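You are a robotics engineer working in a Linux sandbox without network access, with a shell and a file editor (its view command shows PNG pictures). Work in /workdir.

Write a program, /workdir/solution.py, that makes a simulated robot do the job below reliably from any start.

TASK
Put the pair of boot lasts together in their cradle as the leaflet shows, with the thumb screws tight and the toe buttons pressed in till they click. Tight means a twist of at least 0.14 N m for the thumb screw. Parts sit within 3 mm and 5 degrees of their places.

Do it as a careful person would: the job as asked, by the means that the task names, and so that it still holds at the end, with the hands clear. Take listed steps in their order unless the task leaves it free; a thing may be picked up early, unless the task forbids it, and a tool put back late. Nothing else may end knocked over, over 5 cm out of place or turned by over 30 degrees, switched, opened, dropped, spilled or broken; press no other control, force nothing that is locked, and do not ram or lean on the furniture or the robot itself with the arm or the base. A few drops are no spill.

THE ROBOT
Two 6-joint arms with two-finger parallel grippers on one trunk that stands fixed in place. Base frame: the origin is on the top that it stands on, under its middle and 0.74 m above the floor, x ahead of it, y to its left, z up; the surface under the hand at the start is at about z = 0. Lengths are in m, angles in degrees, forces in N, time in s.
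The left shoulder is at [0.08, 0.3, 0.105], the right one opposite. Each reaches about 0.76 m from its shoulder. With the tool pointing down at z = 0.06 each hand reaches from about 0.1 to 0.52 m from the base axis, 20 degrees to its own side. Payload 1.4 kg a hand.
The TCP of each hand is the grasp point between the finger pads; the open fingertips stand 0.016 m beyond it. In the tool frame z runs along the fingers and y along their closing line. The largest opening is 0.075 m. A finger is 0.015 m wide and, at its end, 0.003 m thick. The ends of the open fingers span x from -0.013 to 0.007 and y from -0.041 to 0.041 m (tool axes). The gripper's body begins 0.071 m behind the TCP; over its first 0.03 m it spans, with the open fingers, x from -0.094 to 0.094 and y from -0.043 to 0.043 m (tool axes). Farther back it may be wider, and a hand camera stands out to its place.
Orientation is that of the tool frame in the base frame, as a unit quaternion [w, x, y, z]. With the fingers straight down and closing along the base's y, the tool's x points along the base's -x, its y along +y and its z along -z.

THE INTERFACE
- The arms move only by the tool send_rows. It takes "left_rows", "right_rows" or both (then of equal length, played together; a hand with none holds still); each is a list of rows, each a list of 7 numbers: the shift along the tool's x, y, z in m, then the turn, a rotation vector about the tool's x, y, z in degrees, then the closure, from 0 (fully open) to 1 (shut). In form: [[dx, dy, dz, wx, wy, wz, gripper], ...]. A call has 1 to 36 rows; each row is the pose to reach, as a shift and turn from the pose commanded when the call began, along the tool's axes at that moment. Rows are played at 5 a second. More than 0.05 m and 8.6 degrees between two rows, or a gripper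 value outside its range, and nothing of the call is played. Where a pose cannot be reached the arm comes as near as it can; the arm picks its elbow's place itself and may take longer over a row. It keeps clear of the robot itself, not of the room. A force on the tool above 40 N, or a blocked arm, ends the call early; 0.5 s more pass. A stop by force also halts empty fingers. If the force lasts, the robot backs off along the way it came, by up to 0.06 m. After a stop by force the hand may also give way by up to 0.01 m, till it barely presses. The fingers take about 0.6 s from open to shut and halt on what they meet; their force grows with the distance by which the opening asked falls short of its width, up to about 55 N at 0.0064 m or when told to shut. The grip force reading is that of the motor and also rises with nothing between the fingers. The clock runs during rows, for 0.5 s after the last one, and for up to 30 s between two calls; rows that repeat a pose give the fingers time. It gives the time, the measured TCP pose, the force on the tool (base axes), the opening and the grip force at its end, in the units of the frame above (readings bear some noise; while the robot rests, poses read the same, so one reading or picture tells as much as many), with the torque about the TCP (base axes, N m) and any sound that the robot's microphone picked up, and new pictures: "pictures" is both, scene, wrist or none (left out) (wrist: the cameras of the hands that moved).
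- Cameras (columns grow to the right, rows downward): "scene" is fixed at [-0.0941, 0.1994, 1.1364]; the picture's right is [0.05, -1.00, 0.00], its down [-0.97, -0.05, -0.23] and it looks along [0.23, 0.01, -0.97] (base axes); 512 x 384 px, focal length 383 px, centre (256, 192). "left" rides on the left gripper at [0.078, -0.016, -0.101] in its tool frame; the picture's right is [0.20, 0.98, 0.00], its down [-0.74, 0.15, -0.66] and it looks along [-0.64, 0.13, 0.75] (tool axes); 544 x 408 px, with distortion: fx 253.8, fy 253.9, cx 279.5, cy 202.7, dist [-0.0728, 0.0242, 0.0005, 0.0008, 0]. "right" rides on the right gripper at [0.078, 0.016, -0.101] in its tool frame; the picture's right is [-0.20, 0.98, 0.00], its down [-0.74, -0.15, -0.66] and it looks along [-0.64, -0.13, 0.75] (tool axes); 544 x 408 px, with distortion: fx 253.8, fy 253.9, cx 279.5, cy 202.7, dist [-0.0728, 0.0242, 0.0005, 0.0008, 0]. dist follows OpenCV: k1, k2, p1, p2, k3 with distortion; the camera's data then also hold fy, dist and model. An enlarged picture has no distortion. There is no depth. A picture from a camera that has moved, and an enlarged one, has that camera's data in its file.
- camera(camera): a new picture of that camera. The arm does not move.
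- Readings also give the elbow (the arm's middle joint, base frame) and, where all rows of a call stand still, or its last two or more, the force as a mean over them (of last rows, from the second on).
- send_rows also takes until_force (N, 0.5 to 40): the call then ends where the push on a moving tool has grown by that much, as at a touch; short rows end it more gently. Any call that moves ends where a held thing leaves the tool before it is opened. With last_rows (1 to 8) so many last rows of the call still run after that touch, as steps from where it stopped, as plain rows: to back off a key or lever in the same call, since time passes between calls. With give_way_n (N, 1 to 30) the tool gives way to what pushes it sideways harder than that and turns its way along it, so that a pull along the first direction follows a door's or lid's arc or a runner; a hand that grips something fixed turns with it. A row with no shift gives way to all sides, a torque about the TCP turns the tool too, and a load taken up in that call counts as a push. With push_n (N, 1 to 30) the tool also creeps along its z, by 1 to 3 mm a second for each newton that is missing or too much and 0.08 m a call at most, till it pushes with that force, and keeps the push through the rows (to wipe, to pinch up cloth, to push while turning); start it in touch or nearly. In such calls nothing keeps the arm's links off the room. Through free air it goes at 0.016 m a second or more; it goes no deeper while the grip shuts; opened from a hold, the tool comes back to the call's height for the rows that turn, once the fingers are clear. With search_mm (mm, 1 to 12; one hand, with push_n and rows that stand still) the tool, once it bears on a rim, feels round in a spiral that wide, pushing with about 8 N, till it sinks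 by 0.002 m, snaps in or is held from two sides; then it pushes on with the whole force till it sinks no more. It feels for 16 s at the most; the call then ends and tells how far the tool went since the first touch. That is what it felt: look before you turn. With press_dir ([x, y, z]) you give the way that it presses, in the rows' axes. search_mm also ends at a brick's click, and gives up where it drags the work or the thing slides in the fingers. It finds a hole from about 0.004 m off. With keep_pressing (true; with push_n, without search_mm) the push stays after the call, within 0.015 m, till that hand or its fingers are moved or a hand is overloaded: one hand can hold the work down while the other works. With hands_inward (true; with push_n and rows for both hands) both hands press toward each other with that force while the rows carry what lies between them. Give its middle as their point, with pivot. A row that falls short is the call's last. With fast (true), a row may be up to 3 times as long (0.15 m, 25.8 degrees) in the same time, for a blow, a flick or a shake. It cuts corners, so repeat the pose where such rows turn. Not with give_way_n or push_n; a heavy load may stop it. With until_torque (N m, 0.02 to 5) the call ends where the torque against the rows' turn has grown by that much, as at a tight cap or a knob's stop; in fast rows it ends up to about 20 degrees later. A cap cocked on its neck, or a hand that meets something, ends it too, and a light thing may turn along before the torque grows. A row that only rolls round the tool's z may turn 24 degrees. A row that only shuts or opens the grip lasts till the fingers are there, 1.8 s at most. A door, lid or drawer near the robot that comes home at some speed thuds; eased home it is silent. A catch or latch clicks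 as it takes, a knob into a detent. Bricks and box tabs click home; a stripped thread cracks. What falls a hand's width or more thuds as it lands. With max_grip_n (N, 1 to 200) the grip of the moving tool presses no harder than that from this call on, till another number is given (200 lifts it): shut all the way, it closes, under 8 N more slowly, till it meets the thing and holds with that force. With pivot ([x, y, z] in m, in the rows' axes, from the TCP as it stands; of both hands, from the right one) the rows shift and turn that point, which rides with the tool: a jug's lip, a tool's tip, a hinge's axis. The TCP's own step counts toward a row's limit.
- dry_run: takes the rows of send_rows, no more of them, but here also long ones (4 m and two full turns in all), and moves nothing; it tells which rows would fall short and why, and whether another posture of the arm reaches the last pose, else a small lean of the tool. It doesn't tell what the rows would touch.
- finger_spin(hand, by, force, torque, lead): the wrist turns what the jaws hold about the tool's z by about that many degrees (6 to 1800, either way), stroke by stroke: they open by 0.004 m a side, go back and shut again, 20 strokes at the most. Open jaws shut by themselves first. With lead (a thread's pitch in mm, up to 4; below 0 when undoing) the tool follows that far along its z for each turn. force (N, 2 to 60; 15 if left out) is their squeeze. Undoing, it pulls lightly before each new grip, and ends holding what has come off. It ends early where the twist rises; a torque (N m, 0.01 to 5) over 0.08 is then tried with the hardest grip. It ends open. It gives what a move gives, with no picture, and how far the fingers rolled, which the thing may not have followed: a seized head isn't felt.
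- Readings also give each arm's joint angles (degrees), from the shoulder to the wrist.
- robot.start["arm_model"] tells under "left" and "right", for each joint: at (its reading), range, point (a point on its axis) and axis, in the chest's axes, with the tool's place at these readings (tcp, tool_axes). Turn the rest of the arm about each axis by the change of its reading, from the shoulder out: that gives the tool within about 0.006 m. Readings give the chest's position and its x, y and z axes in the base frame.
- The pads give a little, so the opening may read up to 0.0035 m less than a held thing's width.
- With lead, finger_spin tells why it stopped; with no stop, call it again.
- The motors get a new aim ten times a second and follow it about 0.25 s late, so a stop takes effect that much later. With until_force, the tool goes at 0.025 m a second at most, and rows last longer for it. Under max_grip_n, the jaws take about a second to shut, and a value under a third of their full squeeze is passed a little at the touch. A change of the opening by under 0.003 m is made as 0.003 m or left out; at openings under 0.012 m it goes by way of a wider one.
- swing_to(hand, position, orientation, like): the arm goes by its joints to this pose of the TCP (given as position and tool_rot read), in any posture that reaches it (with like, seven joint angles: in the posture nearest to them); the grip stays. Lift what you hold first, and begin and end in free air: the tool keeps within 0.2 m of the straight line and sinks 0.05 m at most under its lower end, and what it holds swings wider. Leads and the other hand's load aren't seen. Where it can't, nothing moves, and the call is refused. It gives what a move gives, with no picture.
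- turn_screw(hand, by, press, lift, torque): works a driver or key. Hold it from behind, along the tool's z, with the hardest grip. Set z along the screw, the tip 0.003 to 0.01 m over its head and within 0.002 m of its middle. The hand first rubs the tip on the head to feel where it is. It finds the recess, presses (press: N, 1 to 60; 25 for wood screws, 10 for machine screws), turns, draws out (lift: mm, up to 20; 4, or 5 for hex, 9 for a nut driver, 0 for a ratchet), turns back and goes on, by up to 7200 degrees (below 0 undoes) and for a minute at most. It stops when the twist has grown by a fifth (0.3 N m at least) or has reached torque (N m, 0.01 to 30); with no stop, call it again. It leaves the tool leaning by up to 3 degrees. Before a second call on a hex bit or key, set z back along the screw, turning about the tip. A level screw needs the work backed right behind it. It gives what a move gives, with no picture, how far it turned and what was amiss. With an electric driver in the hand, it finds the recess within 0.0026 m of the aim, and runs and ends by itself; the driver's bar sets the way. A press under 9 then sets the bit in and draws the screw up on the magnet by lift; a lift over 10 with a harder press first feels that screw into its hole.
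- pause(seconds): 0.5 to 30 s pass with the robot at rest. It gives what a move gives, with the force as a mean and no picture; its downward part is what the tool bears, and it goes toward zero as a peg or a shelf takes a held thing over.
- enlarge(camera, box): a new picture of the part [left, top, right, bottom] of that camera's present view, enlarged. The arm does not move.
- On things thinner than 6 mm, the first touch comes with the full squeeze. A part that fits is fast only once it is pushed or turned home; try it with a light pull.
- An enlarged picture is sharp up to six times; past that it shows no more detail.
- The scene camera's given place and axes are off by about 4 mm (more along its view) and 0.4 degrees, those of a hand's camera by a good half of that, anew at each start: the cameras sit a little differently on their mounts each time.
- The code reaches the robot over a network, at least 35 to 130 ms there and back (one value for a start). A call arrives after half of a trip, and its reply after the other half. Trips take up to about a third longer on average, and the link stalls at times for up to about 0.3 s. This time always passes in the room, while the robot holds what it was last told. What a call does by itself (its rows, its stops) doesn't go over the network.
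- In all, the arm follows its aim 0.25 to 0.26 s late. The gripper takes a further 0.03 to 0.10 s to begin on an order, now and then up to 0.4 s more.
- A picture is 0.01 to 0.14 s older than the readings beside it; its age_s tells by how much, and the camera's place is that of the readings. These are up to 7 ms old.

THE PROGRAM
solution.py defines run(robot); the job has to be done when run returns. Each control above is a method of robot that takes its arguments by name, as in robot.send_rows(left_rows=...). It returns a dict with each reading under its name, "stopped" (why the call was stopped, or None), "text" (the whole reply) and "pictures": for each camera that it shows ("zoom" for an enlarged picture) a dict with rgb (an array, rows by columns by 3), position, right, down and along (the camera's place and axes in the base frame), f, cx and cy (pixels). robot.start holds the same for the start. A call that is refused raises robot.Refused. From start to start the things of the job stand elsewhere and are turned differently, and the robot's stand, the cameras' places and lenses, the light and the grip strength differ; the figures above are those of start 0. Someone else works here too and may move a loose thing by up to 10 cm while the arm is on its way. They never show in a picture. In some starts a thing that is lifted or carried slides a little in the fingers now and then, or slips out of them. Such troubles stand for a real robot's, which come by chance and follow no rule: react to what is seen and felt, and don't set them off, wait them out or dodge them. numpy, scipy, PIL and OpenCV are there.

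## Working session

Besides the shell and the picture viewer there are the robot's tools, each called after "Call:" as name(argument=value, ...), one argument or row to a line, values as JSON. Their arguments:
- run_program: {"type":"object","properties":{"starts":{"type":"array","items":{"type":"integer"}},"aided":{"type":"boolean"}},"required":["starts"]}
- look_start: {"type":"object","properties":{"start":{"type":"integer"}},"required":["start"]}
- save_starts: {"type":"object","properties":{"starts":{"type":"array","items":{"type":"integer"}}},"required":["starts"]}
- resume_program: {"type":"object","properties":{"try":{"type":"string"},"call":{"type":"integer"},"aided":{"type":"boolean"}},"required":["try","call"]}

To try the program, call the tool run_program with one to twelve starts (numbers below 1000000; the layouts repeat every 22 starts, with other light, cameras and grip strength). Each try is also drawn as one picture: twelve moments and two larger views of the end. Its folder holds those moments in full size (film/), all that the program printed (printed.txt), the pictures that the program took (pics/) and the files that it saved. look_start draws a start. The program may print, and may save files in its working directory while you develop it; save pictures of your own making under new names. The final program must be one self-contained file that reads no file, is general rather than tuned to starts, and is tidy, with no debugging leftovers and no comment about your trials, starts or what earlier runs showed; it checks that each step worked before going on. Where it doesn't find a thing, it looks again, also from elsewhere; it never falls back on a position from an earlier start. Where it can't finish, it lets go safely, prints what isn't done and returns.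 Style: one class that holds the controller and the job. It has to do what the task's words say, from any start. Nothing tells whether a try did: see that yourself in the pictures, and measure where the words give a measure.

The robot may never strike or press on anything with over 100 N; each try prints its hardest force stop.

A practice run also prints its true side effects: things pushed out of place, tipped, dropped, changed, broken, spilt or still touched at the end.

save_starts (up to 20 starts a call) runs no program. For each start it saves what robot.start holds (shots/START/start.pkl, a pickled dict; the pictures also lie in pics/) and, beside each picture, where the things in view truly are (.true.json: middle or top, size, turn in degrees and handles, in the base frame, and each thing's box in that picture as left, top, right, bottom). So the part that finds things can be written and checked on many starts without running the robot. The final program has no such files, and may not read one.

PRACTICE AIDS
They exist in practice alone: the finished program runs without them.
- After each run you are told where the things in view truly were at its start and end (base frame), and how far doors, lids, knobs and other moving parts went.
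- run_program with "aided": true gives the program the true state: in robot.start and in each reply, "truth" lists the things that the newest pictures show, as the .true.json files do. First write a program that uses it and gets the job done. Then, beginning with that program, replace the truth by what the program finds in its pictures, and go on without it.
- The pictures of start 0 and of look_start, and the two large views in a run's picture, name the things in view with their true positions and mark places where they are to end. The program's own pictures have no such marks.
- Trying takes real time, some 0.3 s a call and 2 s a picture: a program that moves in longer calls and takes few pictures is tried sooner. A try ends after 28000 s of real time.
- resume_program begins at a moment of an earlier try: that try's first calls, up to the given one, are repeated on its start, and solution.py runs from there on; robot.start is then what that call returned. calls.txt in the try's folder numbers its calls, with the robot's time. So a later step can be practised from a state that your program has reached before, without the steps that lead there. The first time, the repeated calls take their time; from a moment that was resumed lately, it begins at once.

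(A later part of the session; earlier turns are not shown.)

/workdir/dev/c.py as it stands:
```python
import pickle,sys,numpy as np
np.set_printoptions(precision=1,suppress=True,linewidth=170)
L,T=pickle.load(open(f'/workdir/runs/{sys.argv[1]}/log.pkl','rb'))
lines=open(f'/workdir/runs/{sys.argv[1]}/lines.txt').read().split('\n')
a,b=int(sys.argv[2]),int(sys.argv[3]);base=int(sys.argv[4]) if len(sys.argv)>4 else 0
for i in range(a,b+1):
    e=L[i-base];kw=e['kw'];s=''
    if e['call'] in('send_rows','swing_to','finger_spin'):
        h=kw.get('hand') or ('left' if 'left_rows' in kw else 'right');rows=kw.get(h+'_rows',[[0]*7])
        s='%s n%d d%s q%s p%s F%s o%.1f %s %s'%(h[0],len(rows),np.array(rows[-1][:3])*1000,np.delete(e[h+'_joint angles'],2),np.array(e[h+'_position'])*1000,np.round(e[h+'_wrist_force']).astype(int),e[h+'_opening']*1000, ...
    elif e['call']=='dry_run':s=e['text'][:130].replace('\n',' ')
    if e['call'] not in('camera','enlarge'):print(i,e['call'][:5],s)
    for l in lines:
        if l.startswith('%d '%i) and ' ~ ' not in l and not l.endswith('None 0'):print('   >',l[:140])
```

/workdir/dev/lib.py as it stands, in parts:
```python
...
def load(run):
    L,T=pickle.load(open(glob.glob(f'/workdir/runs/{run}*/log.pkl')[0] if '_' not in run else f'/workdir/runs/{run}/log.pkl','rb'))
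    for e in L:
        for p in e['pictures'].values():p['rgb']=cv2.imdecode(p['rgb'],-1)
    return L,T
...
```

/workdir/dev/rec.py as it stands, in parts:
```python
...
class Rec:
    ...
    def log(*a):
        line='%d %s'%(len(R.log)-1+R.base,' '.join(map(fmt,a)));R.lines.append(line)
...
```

```bash
cd /workdir/dev; export OMP_NUM_THREADS=1 OPENBLAS_NUM_THREADS=1; python3 c.py 025_start2 158 200 | cut -c1-170; python3 c.py 025_start6 160 170 | cut -c1-170;  python3 c.py 025_start0 459 472 | cut -c1-170; cat v.py; grep -n "truth" rec.py | head -2; python3 - <<'E'
import pickle
L,T=pickle.load(open('/workdir/runs/025_start2/log.pkl','rb'))
last=None
for i,e in enumerate(L[:260]):
    for t in e.get('truth') or []:
        if t['name']=='right heel part' and (t['centre']!=last):print(i,t['centre'],t['yaw'],t.get('tilt'));last=t['centre']
L,T=pickle.load(open('/workdir/runs/025_start6/log.pkl','rb'))
for i,e in enumerate(L[:260]):
    for t in e.get('truth') or []:
        if t['name']=='right forepart' and (t['centre']!=last):print(i,t['centre'],t['yaw'],t.get('tilt'));last=t['centre']
print(t)
E
```

```text
158 send_ l n3 d[0. 0. 0.] q[ 28.3  15.7 101.2  42.4  97.8  28.6] p[401.1 118.7  62.2] F[ 0 -1 -1] o74.5  
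159 send_ l n9 d[ -4.1  -7.1 -80.1] q[30.8  7.3 92.5 56.2 99.1 30.9] p[379.  114.6 148.1] F[0 0 0] o74.5  
   > 160 seated? left heel [-0.16 0.68 -0.36 0.14 -0.08 -0.19]
   > 160 snap left heel t 213
   > 160 DONE left heel
   > 160 move right heel (left 0.4 True 75 0)
161 dry_r every row is in reach
162 send_ l n11 d[-26.5 262.    3.6] q[-13.8  11.   89.4  63.1  83.8 -13.6] p[401.2 375.9 135.9] F[-1  0 -1] o74.5  
164 send_ l n9 d[ 9.9 -6.5 63.5] q[-12.3  15.1  98.   52.5  83.8 -12.6] p[409.6 368.1  75.8] F[1 0 0] o74.5  
166 send_ l n5 d[ 1.   6.6 20.1] q[-12.6  17.5  99.9  48.5  83.9 -12.8] p[414.5 371.3  53.7] F[0 0 0] o74.5  
167 send_ l n3 d[0. 0. 0.] q[-12.6  17.5  99.9  48.5  84.  -13.2] p[414.2 371.3  53.3] F[1 1 2] o58.5  
   > 167 closed right heel 0.0585 [0.0001 -0.0000 0.0015 -0.0007 -0.0005 -0.0000]
168 send_ l n6 d[-14.   -2.6 -48.7] q[-12.4  17.4  92.   59.   84.2 -13.1] p[409.5 370.   88.3] F[ 1  0 -6] o58.5  
   > 169 in hand [-0.3 0.1 2.3 0.1 0.2 0.4]
170 dry_r every row is in reach
171 send_ l n8 d[   3.7 -136.8  -36.3] q[ 9.3 12.4 88.7 66.1 89.9 10.6] p[393.5 237.  130.6] F[ 1  0 -5] o58.5  
   > 172 aim right heel True 13.6
173 send_ l n5 d[-2.1  6.5 20.8] q[ 8.4 12.  93.7 60.3 90.  10.2] p[398.6 242.2 111.5] F[ 0  0 -5] o58.5  
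174 send_ l n3 d[ 1.3 -6.9 -0.1] q[ 9.2 11.9 94.  60.1 90.1 10.7] p[396.9 237.5 110.1] F[ 0 -1 -4] o58.5  
175 send_ l n3 d[-2.7  4.3 -1.1] q[ 8.7 12.  93.7 60.2 90.  10.4] p[398.6 240.7 111.1] F[ 0  0 -7] o58.5  
   > 176 aim right heel True 1.8
177 send_ l n3 d[ 2.2 -4.8  0.5] q[ 9.1 11.7 94.5 59.5 90.  10.4] p[397.6 237.9 109.7] F[ 2  0 -4] o58.5  
178 send_ l n2 d[-1.2  2.3 -0.8] q[ 9.  11.8 93.8 60.3 90.  10.4] p[396.9 238.7 111.6] F[-1  0 -6] o58.5  
179 send_ l n2 d[-0.3 -0.6  1.6] q[ 9.  11.8 93.9 60.1 90.  10.4] p[397.7 238.4 111.7] F[ 1  0 -5] o58.5  
   > 180 aim right heel True 0.7
181 send_ l n5 d[ 2.9 -0.1  8.8] q[ 8.8 11.4 95.4 58.4 89.8 10.3] p[398.4 238.6 107. ] F[ 1 -1 -3] o58.5  
   > 181 stage (0 0 43) [-0.7 -0.2 48.8 0.1 0.5 -0.1]
182 send_ l n3 d[-2.9 -0.  -9.4] q[ 8.9 11.9 94.1 60.2 89.9 10.3] p[396.5 239.1 110. ] F[-1  0 -5] o58.5  
   > 183 aim right heel True 4.3
184 send_ l n3 d[ 0.8 -1.2 -1.5] q[ 9.4 10.5 95.9 58.  90.4 10.6] p[397.2 237.4 110. ] F[ 1  0 -5] o58.5  
185 send_ l n2 d[-0.7  3.3 -0.9] q[ 9.1  9.8 96.5 57.5 90.5 10.6] p[397.2 239.7 110.9] F[-2  0 -5] o58.5  
   > 186 aim right heel True 1.2
187 send_ l n2 d[-1.3 -2.2 -1.9] q[ 9.3  9.9 96.  57.9 90.5 10.6] p[397.4 238.1 112.9] F[-2  0 -6] o58.5  
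188 send_ l n2 d[1.6 1.8 4.1] q[ 9.1  9.8 96.3 57.6 90.5 10.6] p[397.4 239.3 112. ] F[ 1 -1 -5] o58.5  
189 send_ l n5 d[ 3.9 -0.6 11.5] q[ 9.3  9.8 98.  55.6 90.6 10.6] p[398.1 238.2 104.7] F[ 0  0 -2] o58.5  
   > 189 stage (0 0 43) [-1.3 0.2 46.3 -0.0 0.4 -0.0]
190 send_ l n4 d[ -4.   -0.4 -12.6] q[ 9.2  9.8 96.5 57.8 90.6 10.6] p[395.4 239.2 110.7] F[ 0  0 -6] o58.5  
   > 191 aim right heel True 5.8
192 send_ l n4 d[ 0.4 -1.6 -1.2] q[  9.7   6.8 100.4  53.8  91.4  10.6] p[394.8 238.5 110.5] F[ 0  1 -4] o58.5  
193 send_ l n2 d[-4.2 -0.4  0.3] q[  9.7   6.8 100.   53.8  91.1  10.7] p[396.7 237.3 112.6] F[ 1 -1 -4] o58.5  
194 send_ l n2 d[2.7 2.2 2.4] q[  9.6   6.8 100.1  53.6  91.2  10.6] p[397.1 238.3 112.1] F[ 1  0 -4] o58.5  
   > 195 aim right heel True 1
196 send_ l n4 d[3.2 0.7 7.6] q[  9.6   6.8 101.5  52.1  91.3  10.6] p[397.2 238.8 105.7] F[ 1  0 -2] o58.5  
   > 196 stage (0 0 43) [-1.0 -0.3 47.6 0.0 -0.0 -0.0]
197 send_ l n4 d[ -3.4  -2.5 -12.2] q[  9.7   6.8 100.5  53.8  91.2  10.9] p[394.6 238.3 110.4] F[ 0  0 -6] o58.5  
   > 198 aim right heel True 5.3
199 send_ l n3 d[2.2 1.1 1.5] q[ 10.    4.1 103.8  50.8  91.9  10.6] p[392.1 238.8 110.1] F[-1  0 -6] o58.5  
200 send_ l n3 d[-4.3  1.9  1.4] q[  9.5   4.7 103.2  50.8  91.6  10.7] p[395.  240.4 110. ] F[-1  0 -5] o58.5  
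160 send_ l n3 d[0. 0. 0.] q[-79.1  13.5 111.1  52.6  98.8  73.2] p[135.5 607.4  26.6] F[ 0 -1  0] o25.4  
   > 160 closed right fore 0.0254 [0.0009 -0.0008 -0.0001 -0.0018 -0.0026 -0.0019]
161 send_ l n6 d[ -5.4  -1.5 -50. ] q[-78.8  11.8 103.9  62.3  99.9  73.2] p[133.9 608.   65.7] F[ 0  0 -4] o25.4  
   > 162 in hand [0.02 -0.53 0.49 -0.35 0.23 -0.00]
163 dry_r every row is in reach
164 send_ l n22 d[271.6  49.5 -48.1] q[-47.3  12.8  99.9  61.4  92.4  18.4] p[275.7 523.5  79.5] F[-2 -2  0] o0.0 stopped in row 12 (left hand): the held thing left the t
165 swing l n1 d[0 0 0] q[-47.3  12.6  99.9  61.5  92.2  18.3] p[276.3 523.1  80.4] F[1 0 1] o0.0  
   > 165 slipped right fore [0.25 0.45 0.06]
166 dry_r every row is in reach
167 send_ l n15 d[-11.1  97.  -98.4] q[-52.6  -7.1 100.7  72.8  94.3 -84.8] p[190.2 562.4 180.4] F[0 1 1] o0.0  
   > 168 fore ((r 0.46))
   > 169 right thimble [0.42 0.75 0.04] 0.63 1
170 dry_r every row is in reach
   > 459 proud left screw [-0.11 -0.70 0.25]
   > 459 snap left screw t 1024
   > 459 DONE left screw
   > 459 move right screw (left 8 False 27.5 0)
460 send_ l n3 d[0. 0. 0.] q[15.  15.9 85.6 75.8 90.  -6.5] p[362.7 223.8 126.9] F[1 0 0] o27.5  
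   > 460 move right screw (left 8.5 False 14 0)
461 send_ l n3 d[0. 0. 0.] q[15.  15.9 85.6 75.8 90.4 -6.5] p[362.9 225.  126.8] F[0 0 1] o20.2  
   > 461 move right screw (left 8.7 False 14 0)
   > 461 move right screw (left 9 False 27.5 0)
462 send_ l n3 d[0. 0. 0.] q[14.9 15.9 85.7 75.8 90.1 -6.7] p[362.8 225.3 126.6] F[ 1  1 -1] o21.1  
463 dry_r left hand would fall short: row 34, 35, 36 (row 34: joint 6 at its end (1 is at the shoulder); short by 0.01 m and 123.0 degrees; 
   > 463 barred left [-61.4 -0.9 123.9 24.7 91.0 100.5] 3 row 34: joint 6 at its end (1 is at the shoulder); short by 0.01 m and
   > 463 move right screw (left 9 False 27.5 0)
464 send_ l n3 d[0. 0. 0.] q[14.9 15.9 85.7 75.8 90.1 -6.7] p[362.8 225.3 126.6] F[ 1  0 -1] o21.1  
   > 464 move right screw (left 9.1 False 14 0)
465 send_ l n3 d[0. 0. 0.] q[14.9 15.8 85.7 75.8 90.1 -6.7] p[362.7 225.2 126.6] F[ 0  1 -1] o20.2  
   > 465 move right screw (left 9.1 False 14 0)
   > 465 move right screw (left 9.4 False 14 0)
   > 465 move right screw (left 7.9 False 27.5 0)
466 send_ l n3 d[0. 0. 0.] q[15.  15.8 85.7 75.8 90.2 -6.6] p[362.8 224.8 126.8] F[-1  1 -2] o20.2  
   > 466 move right screw (left 8.5 False 14 0)
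467 send_ l n3 d[0. 0. 0.] q[14.9 15.8 85.7 75.8 90.3 -6.5] p[362.7 225.  126.9] F[ 0  1 -1] o20.2  
468 dry_r every row is in reach
469 send_ l n16 d[287.6 326.3  55.9] q[-13.1   7.   96.7  63.3  83.1 -25.5] p[372.4 371.2 123.7] F[1 1 1] o13.9 stopped in row 7 (left hand): the held thing left the tool
470 swing l n1 d[0 0 0] q[-13.    7.   96.7  63.3  83.1 -25.4] p[372.3 370.7 123.5] F[1 1 0] o13.9  
   > 470 move right screw (left 8.6 False 14 0)
471 dry_r every row is in reach
472 send_ l n12 d[187.1 231.4   9.9] q[-45.2  33.2  82.3  66.  116.3 -40.4] p[251.6 634.5  65.4] F[-2 -1  0] o13.9  
"v.py run calls : list calls, montage of their pictures"
from lib import *
L,T=load(sys.argv[1]);ims=[];lab=[];base=int(open(glob.glob(f'/workdir/runs/{sys.argv[1]}*/lines.txt')[0]).readline().split()[0]) if os.environ.get('B') is None else 0
base=int(os.environ.get('B',0))
for i in eval(sys.argv[2]):
    e=L[i-base]
    for p in e['pictures'].values():ims.append(overlay(e,p));lab.append(str(i))
    if 'left_opening' in e and not os.environ.get('Q'):
        h='right' if 'right_rows' in e['kw'] or e['kw'].get('hand')=='right' else 'left';r=e['kw'].get(h+'_rows',[])
        print(i,e['call'][:5],h[0],len(r),'t%.0f'%e['time'],(np.array(e[h+'_position'])*1000).round(1),'F',np.round(e[h+'_wrist_force']),'o%.1f g%.0f'%(e[h+'_opening']*1000,e[h+'_grip_force']),(e['stopped'] or '')[:60],e.get('sound',''))
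if os.path.exists('/workdir/tmp/m.png'):os.remove('/workdir/tmp/m.png')
if ims:montage(ims,'/workdir/tmp/m.png',int(sys.argv[3]) if len(sys.argv)>3 else 4,float(sys.argv[4]) if len(sys.argv)>4 else .62,lab)
8:        s.r=robot;s.start=robot.start;s.Refused=robot.Refused;s.log=[];s.tag='';s.truth={};s.lines=[];s.base=0;s.time=0;s.add('start',{},robot.start)
10:        for th in r.get('truth') or []:
0 [0.417, 0.374, 0.049] 177.0 0
168 [0.412, 0.374, 0.083] 177.0 3
171 [0.396, 0.24, 0.126] 180.0 2
173 [0.401, 0.245, 0.107] -180.0 0
174 [0.4, 0.242, 0.105] -180.0 1
175 [0.401, 0.243, 0.106] -180.0 0
177 [0.4, 0.243, 0.105] 180.0 0
178 [0.4, 0.243, 0.107] 180.0 1
181 [0.401, 0.243, 0.102] 180.0 2
182 [0.4, 0.243, 0.105] 180.0 3
184 [0.4, 0.242, 0.105] 180.0 1
185 [0.4, 0.243, 0.106] 180.0 0
187 [0.401, 0.242, 0.108] 180.0 0
188 [0.401, 0.242, 0.107] 180.0 0
189 [0.402, 0.242, 0.1] -180.0 3
190 [0.399, 0.243, 0.106] -180.0 4
193 [0.401, 0.242, 0.108] 180.0 1
194 [0.401, 0.242, 0.107] 180.0 1
196 [0.402, 0.242, 0.101] 180.0 3
197 [0.399, 0.243, 0.105] -180.0 3
199 [0.397, 0.243, 0.105] 180.0 1
200 [0.399, 0.244, 0.105] -180.0 1
201 [0.4, 0.244, 0.105] 180.0 1
203 [0.398, 0.243, 0.106] 180.0 1
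204 [0.402, 0.242, 0.109] 180.0 0
205 [0.4, 0.242, 0.107] 180.0 0
206 [0.402, 0.242, 0.1] 180.0 3
207 [0.399, 0.242, 0.106] 180.0 4
209 [0.396, 0.242, 0.108] 180.0 1
210 [0.396, 0.242, 0.105] 180.0 1
211 [0.399, 0.241, 0.107] 180.0 0
213 [0.401, 0.241, 0.1] 180.0 0
214 [0.399, 0.243, 0.107] 180.0 1
216 [0.4, 0.242, 0.108] 180.0 0
217 [0.401, 0.242, 0.108] 180.0 0
218 [0.402, 0.241, 0.107] 180.0 0
220 [0.401, 0.241, 0.107] 180.0 0
221 [0.403, 0.241, 0.099] 180.0 4
222 [0.409, 0.241, 0.081] -180.0 11
223 [0.413, 0.241, 0.073] 180.0 16
224 [0.402, 0.243, 0.1] -180.0 8
225 [0.401, 0.242, 0.124] -180.0 2
227 [0.387, 0.4, 0.098] -179.0 1
229 [0.406, 0.405, 0.072] 180.0 23
230 [0.408, 0.405, 0.072] -179.0 22
232 [0.406, 0.416, 0.069] -179.0 23
233 [0.381, 0.472, 0.027] -165.0 93
0 [0.206, 0.569, 0.031] -28.0 0
161 [0.203, 0.571, 0.068] -28.0 1
164 [0.245, 0.468, 0.043] -103.0 0
{'name': 'guide pin', 'centre': [0.468, -0.058, 0.027], 'size': [0.01, 0.01, 0.045], 'yaw': 90.0, 'tilt': 0, 'foot_top_z': [0.004, 0.049]}
```

```bash
cd /workdir; sed -n 1,215p src/b_shapes.py
```

```text
# ----------------------------------------------------------------------------------------------------- shapes

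# Cross-sections of the left last: distance from the heel, height, then the left and the right flank at LEVELS.
LEVELS = np.array([0, 0.07, 0.18, 0.32, 0.48, 0.64, 0.78, 0.9, 0.97, 1])
SECTIONS = np.array("""
      0.0 45.9    4.2   4.3   4.4   4.3   4.0   3.5   3.0   2.5   2.1   1.9
                 -4.2  -4.3  -4.3  -4.2  -3.8  -3.3  -2.8  -2.3  -2.0  -1.7
      3.8 77.4   12.8  13.4  13.8  13.6  12.5  10.8   9.1   7.5   6.5   5.9
                -12.6 -13.3 -13.7 -13.4 -12.3 -10.7  -9.0  -7.4  -6.4  -5.9
     15.0 98.0   23.1  24.4  25.0  24.5  22.9  20.1  17.1  14.3  12.3  11.1
                -23.0 -24.3 -25.0 -24.5 -22.8 -20.0 -17.0 -14.3 -12.3 -11.1
     35.0 98.0   28.5  30.4  31.2  30.6  28.4  25.0  21.1  17.7  15.3  13.8
                -28.3 -30.2 -31.0 -30.4 -28.2 -24.8 -21.0 -17.6 -15.2 -13.7
     60.6 98.0   29.3  31.2  32.1  31.4  29.2  25.7  21.8  18.2  15.8  14.2
                -28.4 -30.3 -31.0 -30.4 -28.1 -24.7 -21.1 -17.7 -15.4 -13.7
     88.2 98.0   30.3  32.4  33.3  32.8  30.3  26.7  22.5  19.0  16.5  14.7
                -27.4 -29.3 -30.1 -29.7 -27.5 -24.1 -20.4 -17.2 -14.9 -13.3
    103.3 98.0   32.6  34.3  35.4  34.9  32.4  28.3  24.1  20.2  17.5  15.7
                -27.1 -28.8 -30.1 -29.7 -27.5 -23.8 -20.1 -16.8 -14.6 -13.3
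    115.1 97.9   34.4  36.5  37.3  36.5  34.0  29.9  25.4  21.4  18.5  16.6
                -27.2 -29.3 -30.1 -29.6 -27.5 -24.2 -20.5 -17.2 -14.9 -13.3
    137.0 84.7   38.7  40.6  41.1  40.4  37.9  34.4  29.3  24.3  20.4  17.9
                -30.6 -32.5 -33.0 -32.4 -30.4 -27.6 -23.4 -19.3 -16.2 -14.2
    155.1 72.8   43.1  44.8  45.3  44.4  41.8  37.8  32.8  26.6  21.2  17.7
                -36.1 -37.6 -38.1 -37.4 -35.3 -31.9 -27.5 -22.0 -17.3 -14.4
    171.2 61.9   45.1  46.6  47.1  46.3  43.9  40.1  34.7  27.2  20.1  15.3
                -41.1 -42.6 -42.9 -42.2 -40.0 -36.5 -31.7 -24.7 -18.2 -13.8
    190.6 49.3   44.1  45.5  45.9  45.3  43.1  39.8  34.4  26.6  18.8  14.0
                -45.4 -46.7 -47.0 -46.3 -44.0 -40.3 -34.9 -27.5 -20.0 -15.6
    215.5 39.2   40.3  41.5  41.9  41.3  39.5  36.4  31.8  24.9  17.9  13.8
                -44.1 -45.5 -45.9 -45.2 -43.1 -39.7 -34.7 -27.5 -20.2 -15.8
    240.2 33.3   31.7  32.7  33.0  32.6  31.1  28.7  25.2  19.8  14.4  11.2
                -38.6 -39.6 -40.0 -39.4 -37.6 -34.6 -30.5 -24.4 -18.3 -14.5
    257.3 28.7   20.8  21.6  21.8  21.6  20.6  18.8  16.4  12.5   8.5   6.2
                -28.9 -29.6 -29.7 -29.3 -28.0 -25.7 -22.5 -17.8 -13.2 -10.3
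    267.1 22.0   10.8  11.1  11.3  11.2  10.6   9.7   8.4   6.4   4.3   3.2
                -16.9 -17.2 -17.2 -16.9 -16.0 -14.5 -12.7  -9.9  -7.2  -5.5
    270.3 16.3    3.5   3.4   3.3   3.1   2.9   2.6   2.1   1.6   1.1   0.9
                 -5.5  -5.3  -4.9  -4.5  -4.0  -3.3  -2.4  -1.3  -0.4   0.2
""".split(), float).reshape(-1, 22)
DECK, CROWN, WALL, SLOT, JOINT, STEP = 50, 98, 88.2, 115, 137, 171.2
BORE, SCREW_HOLE, DOWEL, SOCKET, SOCKET_FLOOR = 37, 101, (153.3, 1.9), 220.3, 34.3

# Where each part's origin lies in the finished last.
ORIGINS = {'fore': (192, 0, 0), 'heel': (66, 0, 0), 'instep': (126, 0, DECK), 'screw': (SCREW_HOLE, 0, CROWN + 6),
           'thimble': (BORE, 0, CROWN + 4), 'button': (SOCKET, 0, SOCKET_FLOOR + 6)}
BLOCKS = ('fore', 'heel', 'instep')

# The cradle: half its length and width, its heights, one pocket's outline and where a last's heel lies in it.
PLATE, PLATE_TOP, POCKET_FLOOR = np.array([148, 120]), 12, 5
POCKET = np.array([
    (-135.3, 52), (-131.5, 39.5), (-122, 27), (-104.5, 17), (-80, 11.3), (-55, 10), (-35, 14.3), (-20, 18.7),
    (-2, 23.7), (20, 26.7), (48, 26.7), (75, 26), (100, 25.7), (120.5, 31.7), (132, 43), (136, 52.5), (136, 63),
    (132, 72.5), (120.5, 83.5), (100, 89.5), (75, 90.5), (48, 91.7), (20, 95.7), (-2, 99.5), (-20, 103.3),
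    (-35, 105.3), (-55, 104.3), (-80, 100.3), (-104.5, 91.5), (-122, 80), (-131.5, 70), (-135.3, 62)])
HEEL_IN_CRADLE = (135.3, 58)

# Turned parts: radius and height from the tip up, with the origin in the middle of the head.
PROFILES = {'screw': [(2.2, -59), (2.9, -58), (2.9, -6), (10.2, -6), (11, -5.2), (11, 5), (10, 6)],
            'thimble': [(6, -38), (7, -37), (7, -4), (10.5, -4), (10.5, 3.3), (9.8, 4)],
            'button': [(2.8, -13), (3.8, -12), (3.8, -6), (7, -6), (7, 4), (5, 6)]}
THIMBLE_BORE = 5.2


def circle(x, y, z, radius, corners=20):
    angles = np.arange(corners) * 2 * np.pi / corners
    return np.c_[x + radius * np.cos(angles), y + radius * np.sin(angles), np.broadcast_to(z, corners)]


def rectangle(x0, x1, y0, y1, z):
    return np.array([(x0, y0, z), (x1, y0, z), (x1, y1, z), (x0, y1, z)], float)


def closed(line):
    return np.r_[line, line[:1]]


def flank(along, side, low=0.0, high=CROWN):
    row = np.array([np.interp(along, SECTIONS[:, 0], column) for column in SECTIONS.T])
    heights = low + LEVELS * (min(high, row[1]) - low)
    widths = np.interp(heights, LEVELS * row[1], row[2:12] if side > 0 else row[12:])
    return np.c_[np.full(len(LEVELS), along), widths, heights]


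def loft(stations, low=0.0, high=CROWN):
    return np.array([np.r_[flank(along, 1, low, high), flank(along, -1, low, high)[::-1]] for along in stations])


def ridges(rings, columns=(0, 9, 10, 19)):
    return [rings[:, column] for column in columns]


def heel_model():
    back, front = loft(SECTIONS[:6, 0]), loft([WALL, SLOT], high=DECK)
    skins = [back, front]
    lines = ridges(back, (0, 19)) + ridges(back[2:], (9, 10)) + ridges(front) + [
        back[2, 9:11], back[0, [0, 19]], closed(loft([WALL], DECK)[0]), closed(circle(BORE, 0, CROWN, 7.4)),
        closed(circle(SCREW_HOLE, 0, DECK, 3.3, 12)), closed(rectangle(SLOT, SLOT, -13.5, 13.5, DECK)[1:3])]
    for side in (1, -1):
        outer = [flank(along, side, high=DECK) for along in (SLOT, JOINT)]
        cheek = np.array([np.r_[edge, edge[::-1] * [1, 0, 1] + [0, side * width, 0]]
                          for edge, width in zip(outer, (13.5, 7.95))])
        skins.append(cheek)
        lines += ridges(cheek) + [closed(cheek[1]), cheek[0, [10, 19]]]
    return skins, lines


def instep_model():
    body = loft([WALL + 0.1, *SECTIONS[6:10, 0], STEP - 0.5], low=DECK)
    return [body], ridges(body, (0, 19)) + ridges(body[:3], (9, 10)) + [
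        closed(body[0]), closed(body[-1]), closed(circle(SCREW_HOLE, 0, CROWN, 3.6, 12))]


def fore_model():
    deck, toe = loft([JOINT + 0.1, SECTIONS[9, 0], STEP], high=DECK), loft(SECTIONS[10:, 0])
    tenon = np.array([[(JOINT, neck, z), (end, wide, z), (end, -wide, z), (JOINT, -neck, z)] for z, end, neck, wide in
                      ((0, 115.1, 7.5, 13), (44.3, 115.1, 7.5, 13), (48.9, 116.9, 5.7, 10.8))])
    dowel = np.array([circle(*DOWEL, z, radius, 10) for z, radius in ((DECK, 3.2), (56.3, 3.2), (59.9, 2.2))])
    rim = circle(SOCKET, 0, 0, 11)
    rim[:, 2] = np.interp(rim[:, 0], SECTIONS[:, 0], SECTIONS[:, 1]) + 0.6
    return [deck, toe, tenon, dowel], ridges(deck) + ridges(toe, (0, 19)) + ridges(tenon, range(4)) + [
        closed(deck[0]), toe[-1, [0, 19]], closed(loft([STEP], DECK)[0]), tenon[0], tenon[2], closed(dowel[2]),
        closed(rim)]


def turned_model(kind):
    body = np.array([circle(0, 0, z, radius) for radius, z in PROFILES[kind]])
    rims = (0, 3, -1)
    bore = [closed(circle(0, 0, body[-1, 0, 2], THIMBLE_BORE))] if kind == 'thimble' else []
    return [body], [closed(body[i]) for i in rims] + bore


def triangles_of(rings):
    """Outward triangles of a closed skin over a stack of rings."""
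    after = np.roll(rings, -1, 1)
    faces = [np.stack([rings[:-1], after[:-1], after[1:]], -2), np.stack([rings[:-1], after[1:], rings[1:]], -2)]
    for cap in (rings[0, ::-1], rings[-1]):
        faces.append(np.stack([np.broadcast_to(cap[0], cap[2:].shape), cap[1:-1], cap[2:]], -2))
    faces = np.concatenate([face.reshape(-1, 3, 3) for face in faces])
    return faces if np.linalg.det(faces - rings.mean((0, 1))).sum() > 0 else faces[:, ::-1]


def normals_of(triangles):
    return unit(np.cross(triangles[:, 1] - triangles[:, 0], triangles[:, 2] - triangles[:, 0]))


def segments_of(lines):
    return np.concatenate([np.stack([line[:-1], line[1:]], 1) for line in lines])


def surface_points(triangles, cell):
    weights = grid(np.linspace(0, 1, 16), np.linspace(0, 1, 16))
    weights = np.c_[weights, 1 - weights.sum(1)][weights.sum(1) < 1.001]
    return thin((weights @ triangles).reshape(-1, 3), cell)


def solid(skins, lines):
    """A shape with its triangles, its sharp edges, and its smooth edges with the normals on either side."""
    smooth, between = [], []
    for rings in skins:
        count = (len(rings) - 1) * rings.shape[1]
        facing = normals_of(triangles_of(rings))
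        facing = unit(facing[:count] + facing[count:2 * count]).reshape(len(rings) - 1, -1, 3)
        smooth += [np.stack([rings[:-1], rings[1:]], -2), np.stack([rings[1:-1], np.roll(rings[1:-1], -1, 1)], -2)]
        between += [np.stack([facing, np.roll(facing, 1, 1)], -2), np.stack([facing[:-1], facing[1:]], -2)]
    triangles = np.concatenate([triangles_of(rings) for rings in skins])
    points = surface_points(triangles, 3.5 * MM)
    return Record(triangles=triangles, sharp=segments_of(lines), points=points, sparse=thin(points, 12 * MM),
                  smooth=np.concatenate([edges.reshape(-1, 2, 3) for edges in smooth]),
                  between=np.concatenate([pairs.reshape(-1, 2, 3) for pairs in between]))


def part_shape(kind, side=1):
    """The shape of a part; a block of the last has its origin in the middle of its sole and x toward the toe."""
    if kind in PROFILES:
        (skins, lines), origin = turned_model(kind), 0
    else:
        skins, lines = {'heel': heel_model, 'fore': fore_model, 'instep': instep_model}[kind]()
        origin = ORIGINS[kind]
    return solid(*([(piece - origin) * [MM, side * MM, MM] for piece in pieces] for pieces in (skins, lines)))


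def cradle_relief():
    """Heights of the cradle's half, millimetre by millimetre, with a border of table."""
    relief = np.full((PLATE[1] + 2, 2 * PLATE[0] + 3), PLATE_TOP, np.uint8)
    relief[-1] = relief[:, [0, -1]] = 0
    return cv2.fillPoly(relief, [np.int32(np.round(POCKET + [PLATE[0] + 1, 0]))], POCKET_FLOOR) * MM


RELIEF = cradle_relief()


def cradle_heights(places):
    """Height of the cradle or the table at places given in the cradle's frame."""
    rows, columns = np.abs(places[..., 1]) / MM + 0.5, places[..., 0] / MM + PLATE[0] + 1.5
    return RELIEF[np.minimum(rows.astype(int), len(RELIEF) - 1), columns.astype(int).clip(0, RELIEF.shape[1] - 1)]


def cradle_shape():
    (x, y), top = PLATE * MM, PLATE_TOP * MM
    slab = np.array([rectangle(-x, x, -y, y, z) for z in (0, POCKET_FLOOR * MM)])
    rims = [rectangle(-x, x, -y, y, top)]
    rims += [np.c_[POCKET[::-side] * [MM, side * MM], np.full(len(POCKET), top)] for side in (1, -1)]
    upper = segments_of([closed(rim) for rim in rims])
    lower = upper.copy()
    lower[:4, :, 2], lower[4:, :, 2] = 0, POCKET_FLOOR * MM
    places = grid(np.linspace(-x, x, 75), np.linspace(-y, y, 61))
    points = np.c_[places, cradle_heights(places)]
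    return Record(triangles=triangles_of(slab), upper=upper, lower=lower, points=points, sparse=thin(points, 0.02),
                  outward=unit(np.cross(upper[:, 1] - upper[:, 0], [0, 0, 1])))


def gripper_triangles(opening):
```

```bash
cd /workdir/dev; export OMP_NUM_THREADS=1 OPENBLAS_NUM_THREADS=1; Q=1 python3 v.py 025_start2 '[176,180,183,186,191,195]' 3 0.95
```

```text
(no output)
```

View /workdir/tmp/m.png

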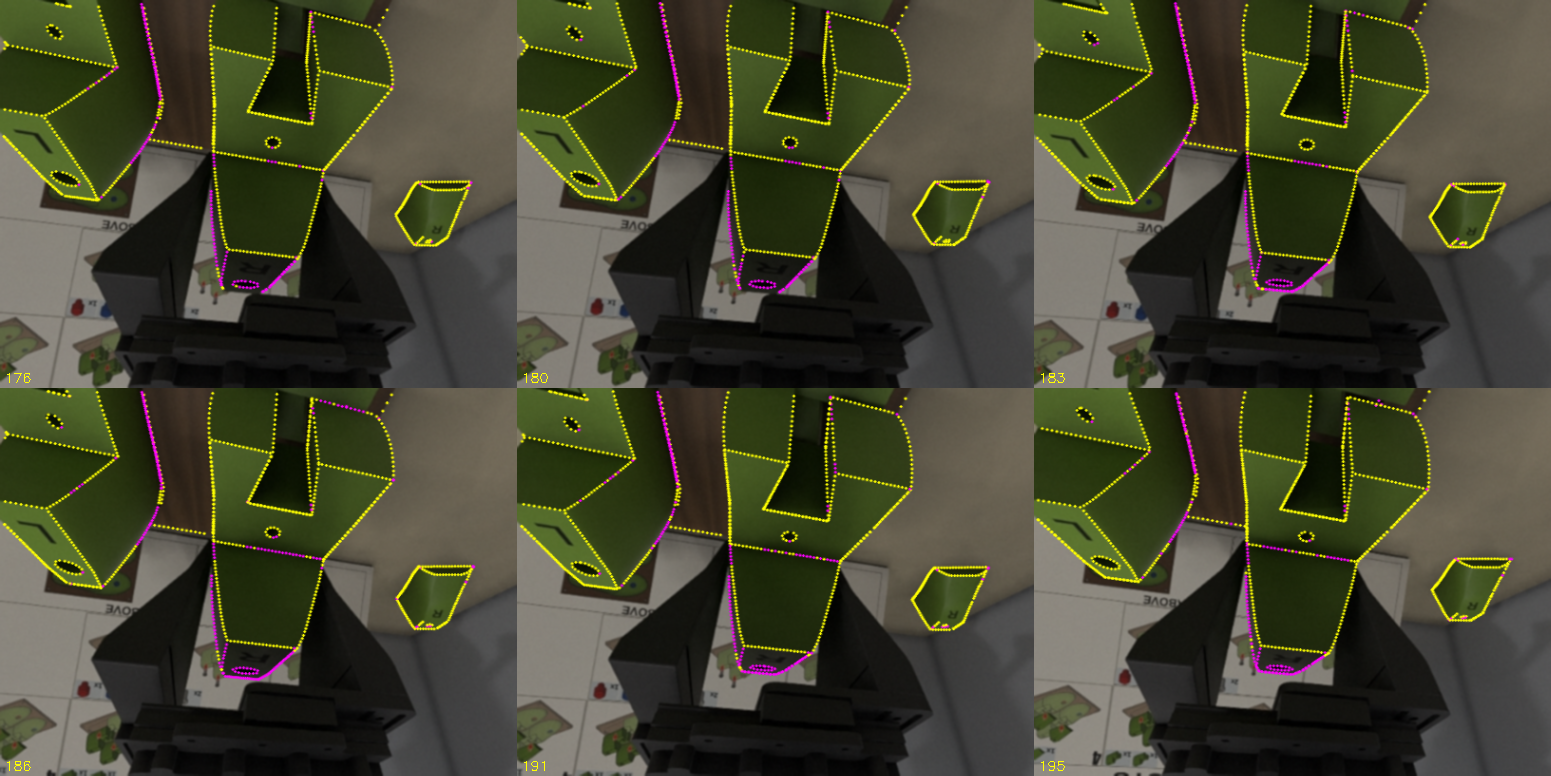

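```bash
cd /workdir/dev; export OMP_NUM_THREADS=1 OPENBLAS_NUM_THREADS=1; python3 c.py 025_start0 563 608 | cut -c1-130; grep " ~ " ../runs/025_start0/lines.txt | awk '$1>=565 && $1<=608' | cut -c1-150; python3 - <<'E'
import pickle
L,T=pickle.load(open('/workdir/runs/025_start0/log.pkl','rb'))
for i in (577,581,589,593,601,605,606,607,618,620,632,644,646,689,696,704,712,724,726,764,772,784):
    print(i,[(t['centre'],t['tilt']) for t in L[i]['truth'] if t['name']=='steel thimble' and t['centre'][2]>.05],[t['centre'] for t in L[i]['truth'] if 'left heel' in t['name']])
E
```

```text
   > 563 in hand [-0.13 0.19 -0.32 -0.69 0.82 -0.02]
564 dry_r every row is in reach
565 send_ l n14 d[  50.   263.4 -111.9] q[12.3 16.4 75.4 69.1 96.7 14.8] p[433.3 227.2 169.4] F[-1  0 -1] o19.6  
   > 567 aim left thimble True 13.3
568 send_ l n5 d[ 8.3 -7.3 19.1] q[13.  15.3 81.5 63.5 96.8 14.5] p[433.1 222.6 149.1] F[2 0 1] o19.6  
569 send_ l n3 d[1.4 4.1 3.8] q[12.5 15.7 81.1 63.9 96.5 14.7] p[433.9 224.8 149.1] F[-1 -1  1] o19.6  
570 send_ l n2 d[-0.2 -1.8  0. ] q[12.8 15.5 81.4 63.6 96.6 14.7] p[433.6 223.5 148.9] F[0 0 2] o19.6  
   > 572 aim left thimble True 1.9
573 send_ l n2 d[2.8 2.2 2.1] q[12.9 15.4 81.5 63.5 96.6 14.7] p[433.5 223.  149. ] F[2 0 4] o19.6  
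574 send_ l n2 d[-1.   1.9  0.8] q[12.6 15.5 81.4 63.5 96.6 14.6] p[434.  225.1 148.9] F[ 0 -1  2] o19.6  
575 send_ l n2 d[ 1.9 -0.9  0.9] q[12.6 15.6 81.3 63.7 96.7 14.9] p[434.1 224.9 148.8] F[-2 -1  4] o19.6  
   > 577 aim left thimble True 1.9
578 send_ l n2 d[-0.3  0.4 -0.8] q[12.6 15.4 81.6 63.3 96.6 14.3] p[434.1 225.2 148.8] F[ 1 -1  4] o19.6  
579 send_ l n2 d[ 0.5 -0.2  1.3] q[12.6 15.8 81.  63.9 96.7 14.9] p[434.3 225.  148.8] F[0 1 2] o19.6  
580 send_ l n2 d[-0.6  0.1 -1.3] q[12.6 15.6 81.3 63.6 96.7 14.5] p[434.3 225.1 148.8] F[ 0 -1  3] o19.6  
581 send_ l n5 d[ 4.4 -0.7  9.9] q[12.6 13.8 84.  61.1 96.7 14.6] p[433.5 225.1 147.9] F[-2 -1  8] o19.6  
   > 581 stage (0 0 28) [-0.1 -0.0 39.2 -2.2 1.1 -150.0]
582 send_ l n3 d[-3.3  0.2 -8.2] q[12.5 15.3 81.8 63.1 96.6 14.6] p[434.2 225.1 148.8] F[-1  0  2] o19.6  
   > 584 aim left thimble True 2.4
585 send_ l n2 d[1.  0.7 0.8] q[12.5 15.2 81.8 63.1 96.6 14.6] p[434.2 225.2 148.7] F[-1  0  3] o19.6  
586 send_ l n2 d[ 0.  -0.5  0.1] q[12.6 15.5 81.4 63.4 96.7 14.5] p[434.3 224.9 148.7] F[-4  0  2] o19.6  
587 send_ l n2 d[3.9 0.5 1.9] q[12.4 15.5 81.5 63.4 96.4 14.6] p[434.3 225.3 148.6] F[ 0 -1  5] o19.6  
   > 589 aim left thimble True 2.4
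590 send_ l n2 d[ 1.1 -0.1  0. ] q[12.6 15.5 81.5 63.4 96.6 14.6] p[434.2 224.5 148.5] F[-1  0  4] o19.6  
591 send_ l n2 d[ 1.  -0.3  1. ] q[12.5 15.4 81.6 63.3 96.5 14.6] p[434.2 224.8 148.4] F[0 0 6] o19.6  
592 send_ l n2 d[ 0.5 -0.2  1. ] q[12.5 15.3 81.8 63.2 96.5 14.6] p[434.2 225.  148.4] F[1 0 7] o19.6  
593 send_ l n5 d[ 2.  -1.   9.4] q[12.6 14.1 83.5 61.5 96.6 14.6] p[433.6 224.4 147.8] F[ 0  0 11] o19.6  
   > 593 stage (0 0 28) [-0.7 -0.1 39.6 -2.0 0.9 -150.0]
594 send_ l n4 d[ -3.7   0.1 -10.5] q[12.6 15.4 81.6 63.2 96.6 14.6] p[434.3 224.2 148.7] F[-1  0  4] o19.6  
   > 596 aim left thimble True 2.4
597 send_ l n2 d[1.2 2.3 2.3] q[12.5 15.2 82.  62.9 96.5 14.5] p[434.4 225.5 148.2] F[0 0 6] o19.6  
598 send_ l n2 d[-2.  -0.6 -0.9] q[12.5 15.4 81.6 63.2 96.5 14.5] p[434.6 225.2 148.4] F[-1  1  5] o19.6  
599 send_ l n2 d[2.3 0.5 2.9] q[12.5 15.5 81.5 63.3 96.6 14.7] p[434.7 225.4 148.2] F[-1 -1  8] o19.6  
   > 601 aim left thimble True 2.6
602 send_ l n2 d[ 1.1  0.8 -0.2] q[12.1 17.5 81.9 63.1 96.4 14.4] p[435.8 227.3 133.7] F[ 2 -1  1] o19.6  
603 send_ l n4 d[ -3.8  -3.9 -12.5] q[12.7 16.3 82.3 62.8 97.1 14.6] p[434.7 225.  139.7] F[ 0  0 -1] o19.6  
604 send_ l n3 d[-1.6  1.7 -3.9] q[12.5 15.8 82.  63.1 96.9 14.6] p[434.4 226.1 144.1] F[ 2  0 -1] o19.6  
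605 send_ l n5 d[ 3.5 -1.9 10.4] q[12.4 15.4 84.2 61.  96.5 14.4] p[434.5 225.8 136.9] F[2 0 0] o19.6  
   > 605 stage (0 0 28) [-1.1 -1.0 27.9 0.0 -0.2 -150.1]
606 send_ l n5 d[ 2.9 -0.3  8.4] q[12.4 15.2 86.4 58.8 96.5 14.3] p[434.6 225.5 128.5] F[1 1 0] o19.6  
   > 606 stage (0 0 19) [-1.5 -1.0 19.5 -0.2 -0.2 -150.2]
607 send_ l n5 d[ 3.5 -0.3  9.9] q[12.5 14.6 88.6 56.6 96.5 14.3] p[434.5 225.5 122.2] F[ 1 -1  3] o19.6  
   > 607 stage (0 0 10) [-1.5 -0.7 13.7 -0.9 0.2 -150.2]
608 send_ l n6 d[ -8.1  -0.9 -27.3] q[12.5 15.3 82.6 62.7 96.6 14.6] p[432.8 225.2 144.2] F[0 1 0] o19.6  
565 ~ 0.85 [0.30 0.16 -0.17 -0.06 0.01 -0.08] [-0.5 1.9 0.1] [-43.3 22.3 -43.7 22.5 13.0 27.9]
568 ~ 0.6 [-0.21 0.36 -0.02 0.15 -0.04 0.21] [0.1 -1.0 2.4] [0.3 -0.8 6.1 -5.2 0.1 -0.0]
569 ~ 0.6 [0.22 -0.03 0.37 -0.23 0.25 0.01] [0.5 -0.2 1.5] [-0.18 0.36 -0.02 0.17 -0.04 0.20]
570 ~ 0.6 [-0.16 0.17 0.07 0.08 0.15 0.02] [0.3 -0.7 1.5] [0.09 -0.02 0.36 -0.19 0.22 0.01]
573 ~ 0.6 [-0.20 0.25 0.03 0.12 0.13 -0.06] [0.2 -1.3 1.8] [-0.01 0.12 0.16 0.14 0.16 -0.03]
574 ~ 0.6 [0.10 0.14 0.13 0.13 0.12 0.04] [0.8 -0.5 1.7] [-0.13 0.24 0.03 0.13 0.11 -0.05]
575 ~ 0.6 [-0.00 0.04 0.23 -0.07 0.02 -0.25] [0.53 -0.35 1.38] [-0.00 0.14 0.12 0.13 0.10 0.05]
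578 ~ 0.6 [-0.02 0.23 -0.04 0.30 0.11 0.31] [0.80 -0.31 1.47] [-0.02 -0.04 0.34 0.01 0.04 -0.21]
579 ~ 0.6 [-0.02 -0.18 0.56 -0.30 0.00 -0.27] [1.0 -0.5 1.5] [-0.01 0.22 -0.04 0.29 0.09 0.31]
580 ~ 0.6 [-0.02 0.02 0.26 -0.01 -0.01 0.13] [0.9 -0.1 1.5] [-0.01 -0.17 0.55 -0.27 -0.01 -0.26]
581 ~ 0 [-0.0 1.6 0.1 0.1 -0.0 0.0] [-0.1 0.1 11.1] [-0.0 -0.2 2.8 -2.3 -0.0 0.1]
582 ~ 0 [0.09 0.33 -0.26 0.51 0.07 0.05] [0.97 -0.10 1.22] [-0.0 1.8 -2.4 2.5 -0.0 0.1]
585 ~ 0.6 [-0.01 0.38 -0.17 0.45 -0.05 0.00] [1.0 -0.1 2.0] [-0.04 0.24 -0.06 0.49 -0.05 0.07]
586 ~ 0.6 [-0.11 0.08 0.23 0.14 -0.16 0.11] [1.4 -0.2 1.9] [-0.01 0.37 -0.17 0.46 -0.05 0.01]
587 ~ 0.6 [0.12 0.07 0.13 0.14 0.14 0.02] [1.10 0.05 1.30] [-0.05 0.08 0.23 0.16 -0.15 0.12]
590 ~ 0.6 [-0.06 0.07 0.18 0.14 -0.07 0.00] [1.2 -0.1 1.5] [0.08 0.03 0.21 0.25 0.12 0.02]
591 ~ 0.6 [0.11 0.17 0.08 0.23 0.02 0.01] [1.2 -0.0 1.7] [0.00 0.07 0.17 0.15 -0.07 0.01]
592 ~ 0.6 [0.07 0.27 -0.12 0.33 0.02 0.02] [0.75 0.11 1.32] [0.04 0.16 0.08 0.24 0.02 0.02]
593 ~ 0 [-0.03 1.22 0.76 -0.35 -0.09 0.03] [0.5 0.2 11.6] [0.0 0.0 2.5 -2.0 0.0 0.0]
594 ~ 0 [0.00 0.16 0.06 0.32 -0.09 0.04] [1.5 -0.1 1.6] [0.0 1.4 -1.8 2.0 -0.1 0.0]
597 ~ 0.6 [-0.02 0.37 -0.26 0.34 -0.02 0.00] [0.10 -0.26 1.30] [-0.08 0.11 0.15 0.11 -0.03 -0.02]
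598 ~ 0.6 [-0.07 0.17 0.14 0.03 -0.02 0.01] [0.5 -0.4 1.8] [-0.04 0.36 -0.25 0.33 -0.02 0.01]
599 ~ 0.6 [-0.07 0.07 0.23 -0.07 -0.13 -0.18] [0.5 -0.3 1.6] [-0.05 0.17 0.13 0.05 -0.02 0.02]
602 ~ 0.6 [0.3 -1.9 -0.2 0.2 0.1 0.1] [1.7 1.4 -13.2] [-0.07 0.04 0.20 0.10 -0.11 -0.19]
603 ~ 0.6 [-0.18 -0.71 -0.60 0.47 -0.64 -0.08] [0.5 1.0 -7.3] [0.3 -1.9 -0.2 0.2 0.1 0.1]
604 ~ 0.6 [0.05 -0.22 -0.32 0.17 -0.47 -0.07] [0.0 1.2 -2.8] [-0.10 -0.72 -0.60 0.46 -0.62 -0.07]
605 ~ 0 [0.08 -0.05 0.07 -0.11 -0.08 0.14] [-0.04 0.56 -0.06] [-0.0 -0.4 2.3 -2.2 -0.4 -0.1]
606 ~ 0 [0.05 0.02 0.07 0.00 -0.08 0.25] [0.39 0.57 0.52] [0.0 -0.2 2.3 -2.2 -0.1 0.1]
607 ~ 0 [-0.05 0.57 -0.03 0.14 -0.09 0.27] [0.3 0.3 3.7] [0.0 -0.0 2.2 -2.0 -0.1 0.3]
608 ~ 0 [0.13 0.06 -0.64 0.50 -0.16 0.06] [-0.0 1.1 -2.5] [0.1 0.7 -6.6 6.6 -0.1 0.3]
577 [([0.434, 0.221, 0.13], 1)] [[0.406, 0.22, 0.059]]
581 [([0.434, 0.221, 0.13], 1)] [[0.406, 0.22, 0.059]]
589 [([0.435, 0.221, 0.13], 1)] [[0.406, 0.22, 0.059]]
593 [([0.434, 0.221, 0.13], 1)] [[0.406, 0.22, 0.059]]
601 [([0.435, 0.221, 0.13], 1)] [[0.406, 0.22, 0.059]]
605 [([0.435, 0.223, 0.118], 1)] [[0.406, 0.22, 0.059]]
606 [([0.435, 0.223, 0.109], 1)] [[0.406, 0.22, 0.059]]
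607 [([0.435, 0.224, 0.103], 0)] [[0.406, 0.22, 0.059]]
618 [([0.434, 0.223, 0.119], 1)] [[0.405, 0.219, 0.059]]
620 [([0.434, 0.223, 0.103], 0)] [[0.405, 0.219, 0.059]]
632 [([0.434, 0.223, 0.122], 1)] [[0.404, 0.219, 0.059]]
644 [([0.434, 0.222, 0.118], 2)] [[0.404, 0.219, 0.059]]
646 [([0.434, 0.223, 0.107], 1)] [[0.404, 0.219, 0.059]]
689 [([0.438, 0.221, 0.124], 1)] [[0.4, 0.218, 0.054]]
696 [([0.437, 0.221, 0.124], 1)] [[0.4, 0.218, 0.054]]
704 [([0.438, 0.221, 0.124], 1)] [[0.4, 0.218, 0.054]]
712 [([0.434, 0.222, 0.124], 0)] [[0.4, 0.218, 0.054]]
724 [([0.432, 0.222, 0.116], 1)] [[0.4, 0.218, 0.054]]
726 [([0.432, 0.222, 0.098], 1)] [[0.4, 0.218, 0.054]]
764 [([0.435, 0.338, 0.124], 0), ([0.432, 0.222, 0.09], 0)] [[0.4, 0.218, 0.054]]
772 [([0.435, 0.337, 0.124], 1), ([0.432, 0.222, 0.09], 0)] [[0.4, 0.218, 0.054]]
784 [([0.435, 0.338, 0.124], 1), ([0.432, 0.222, 0.09], 0)] [[0.4, 0.218, 0.054]]
```

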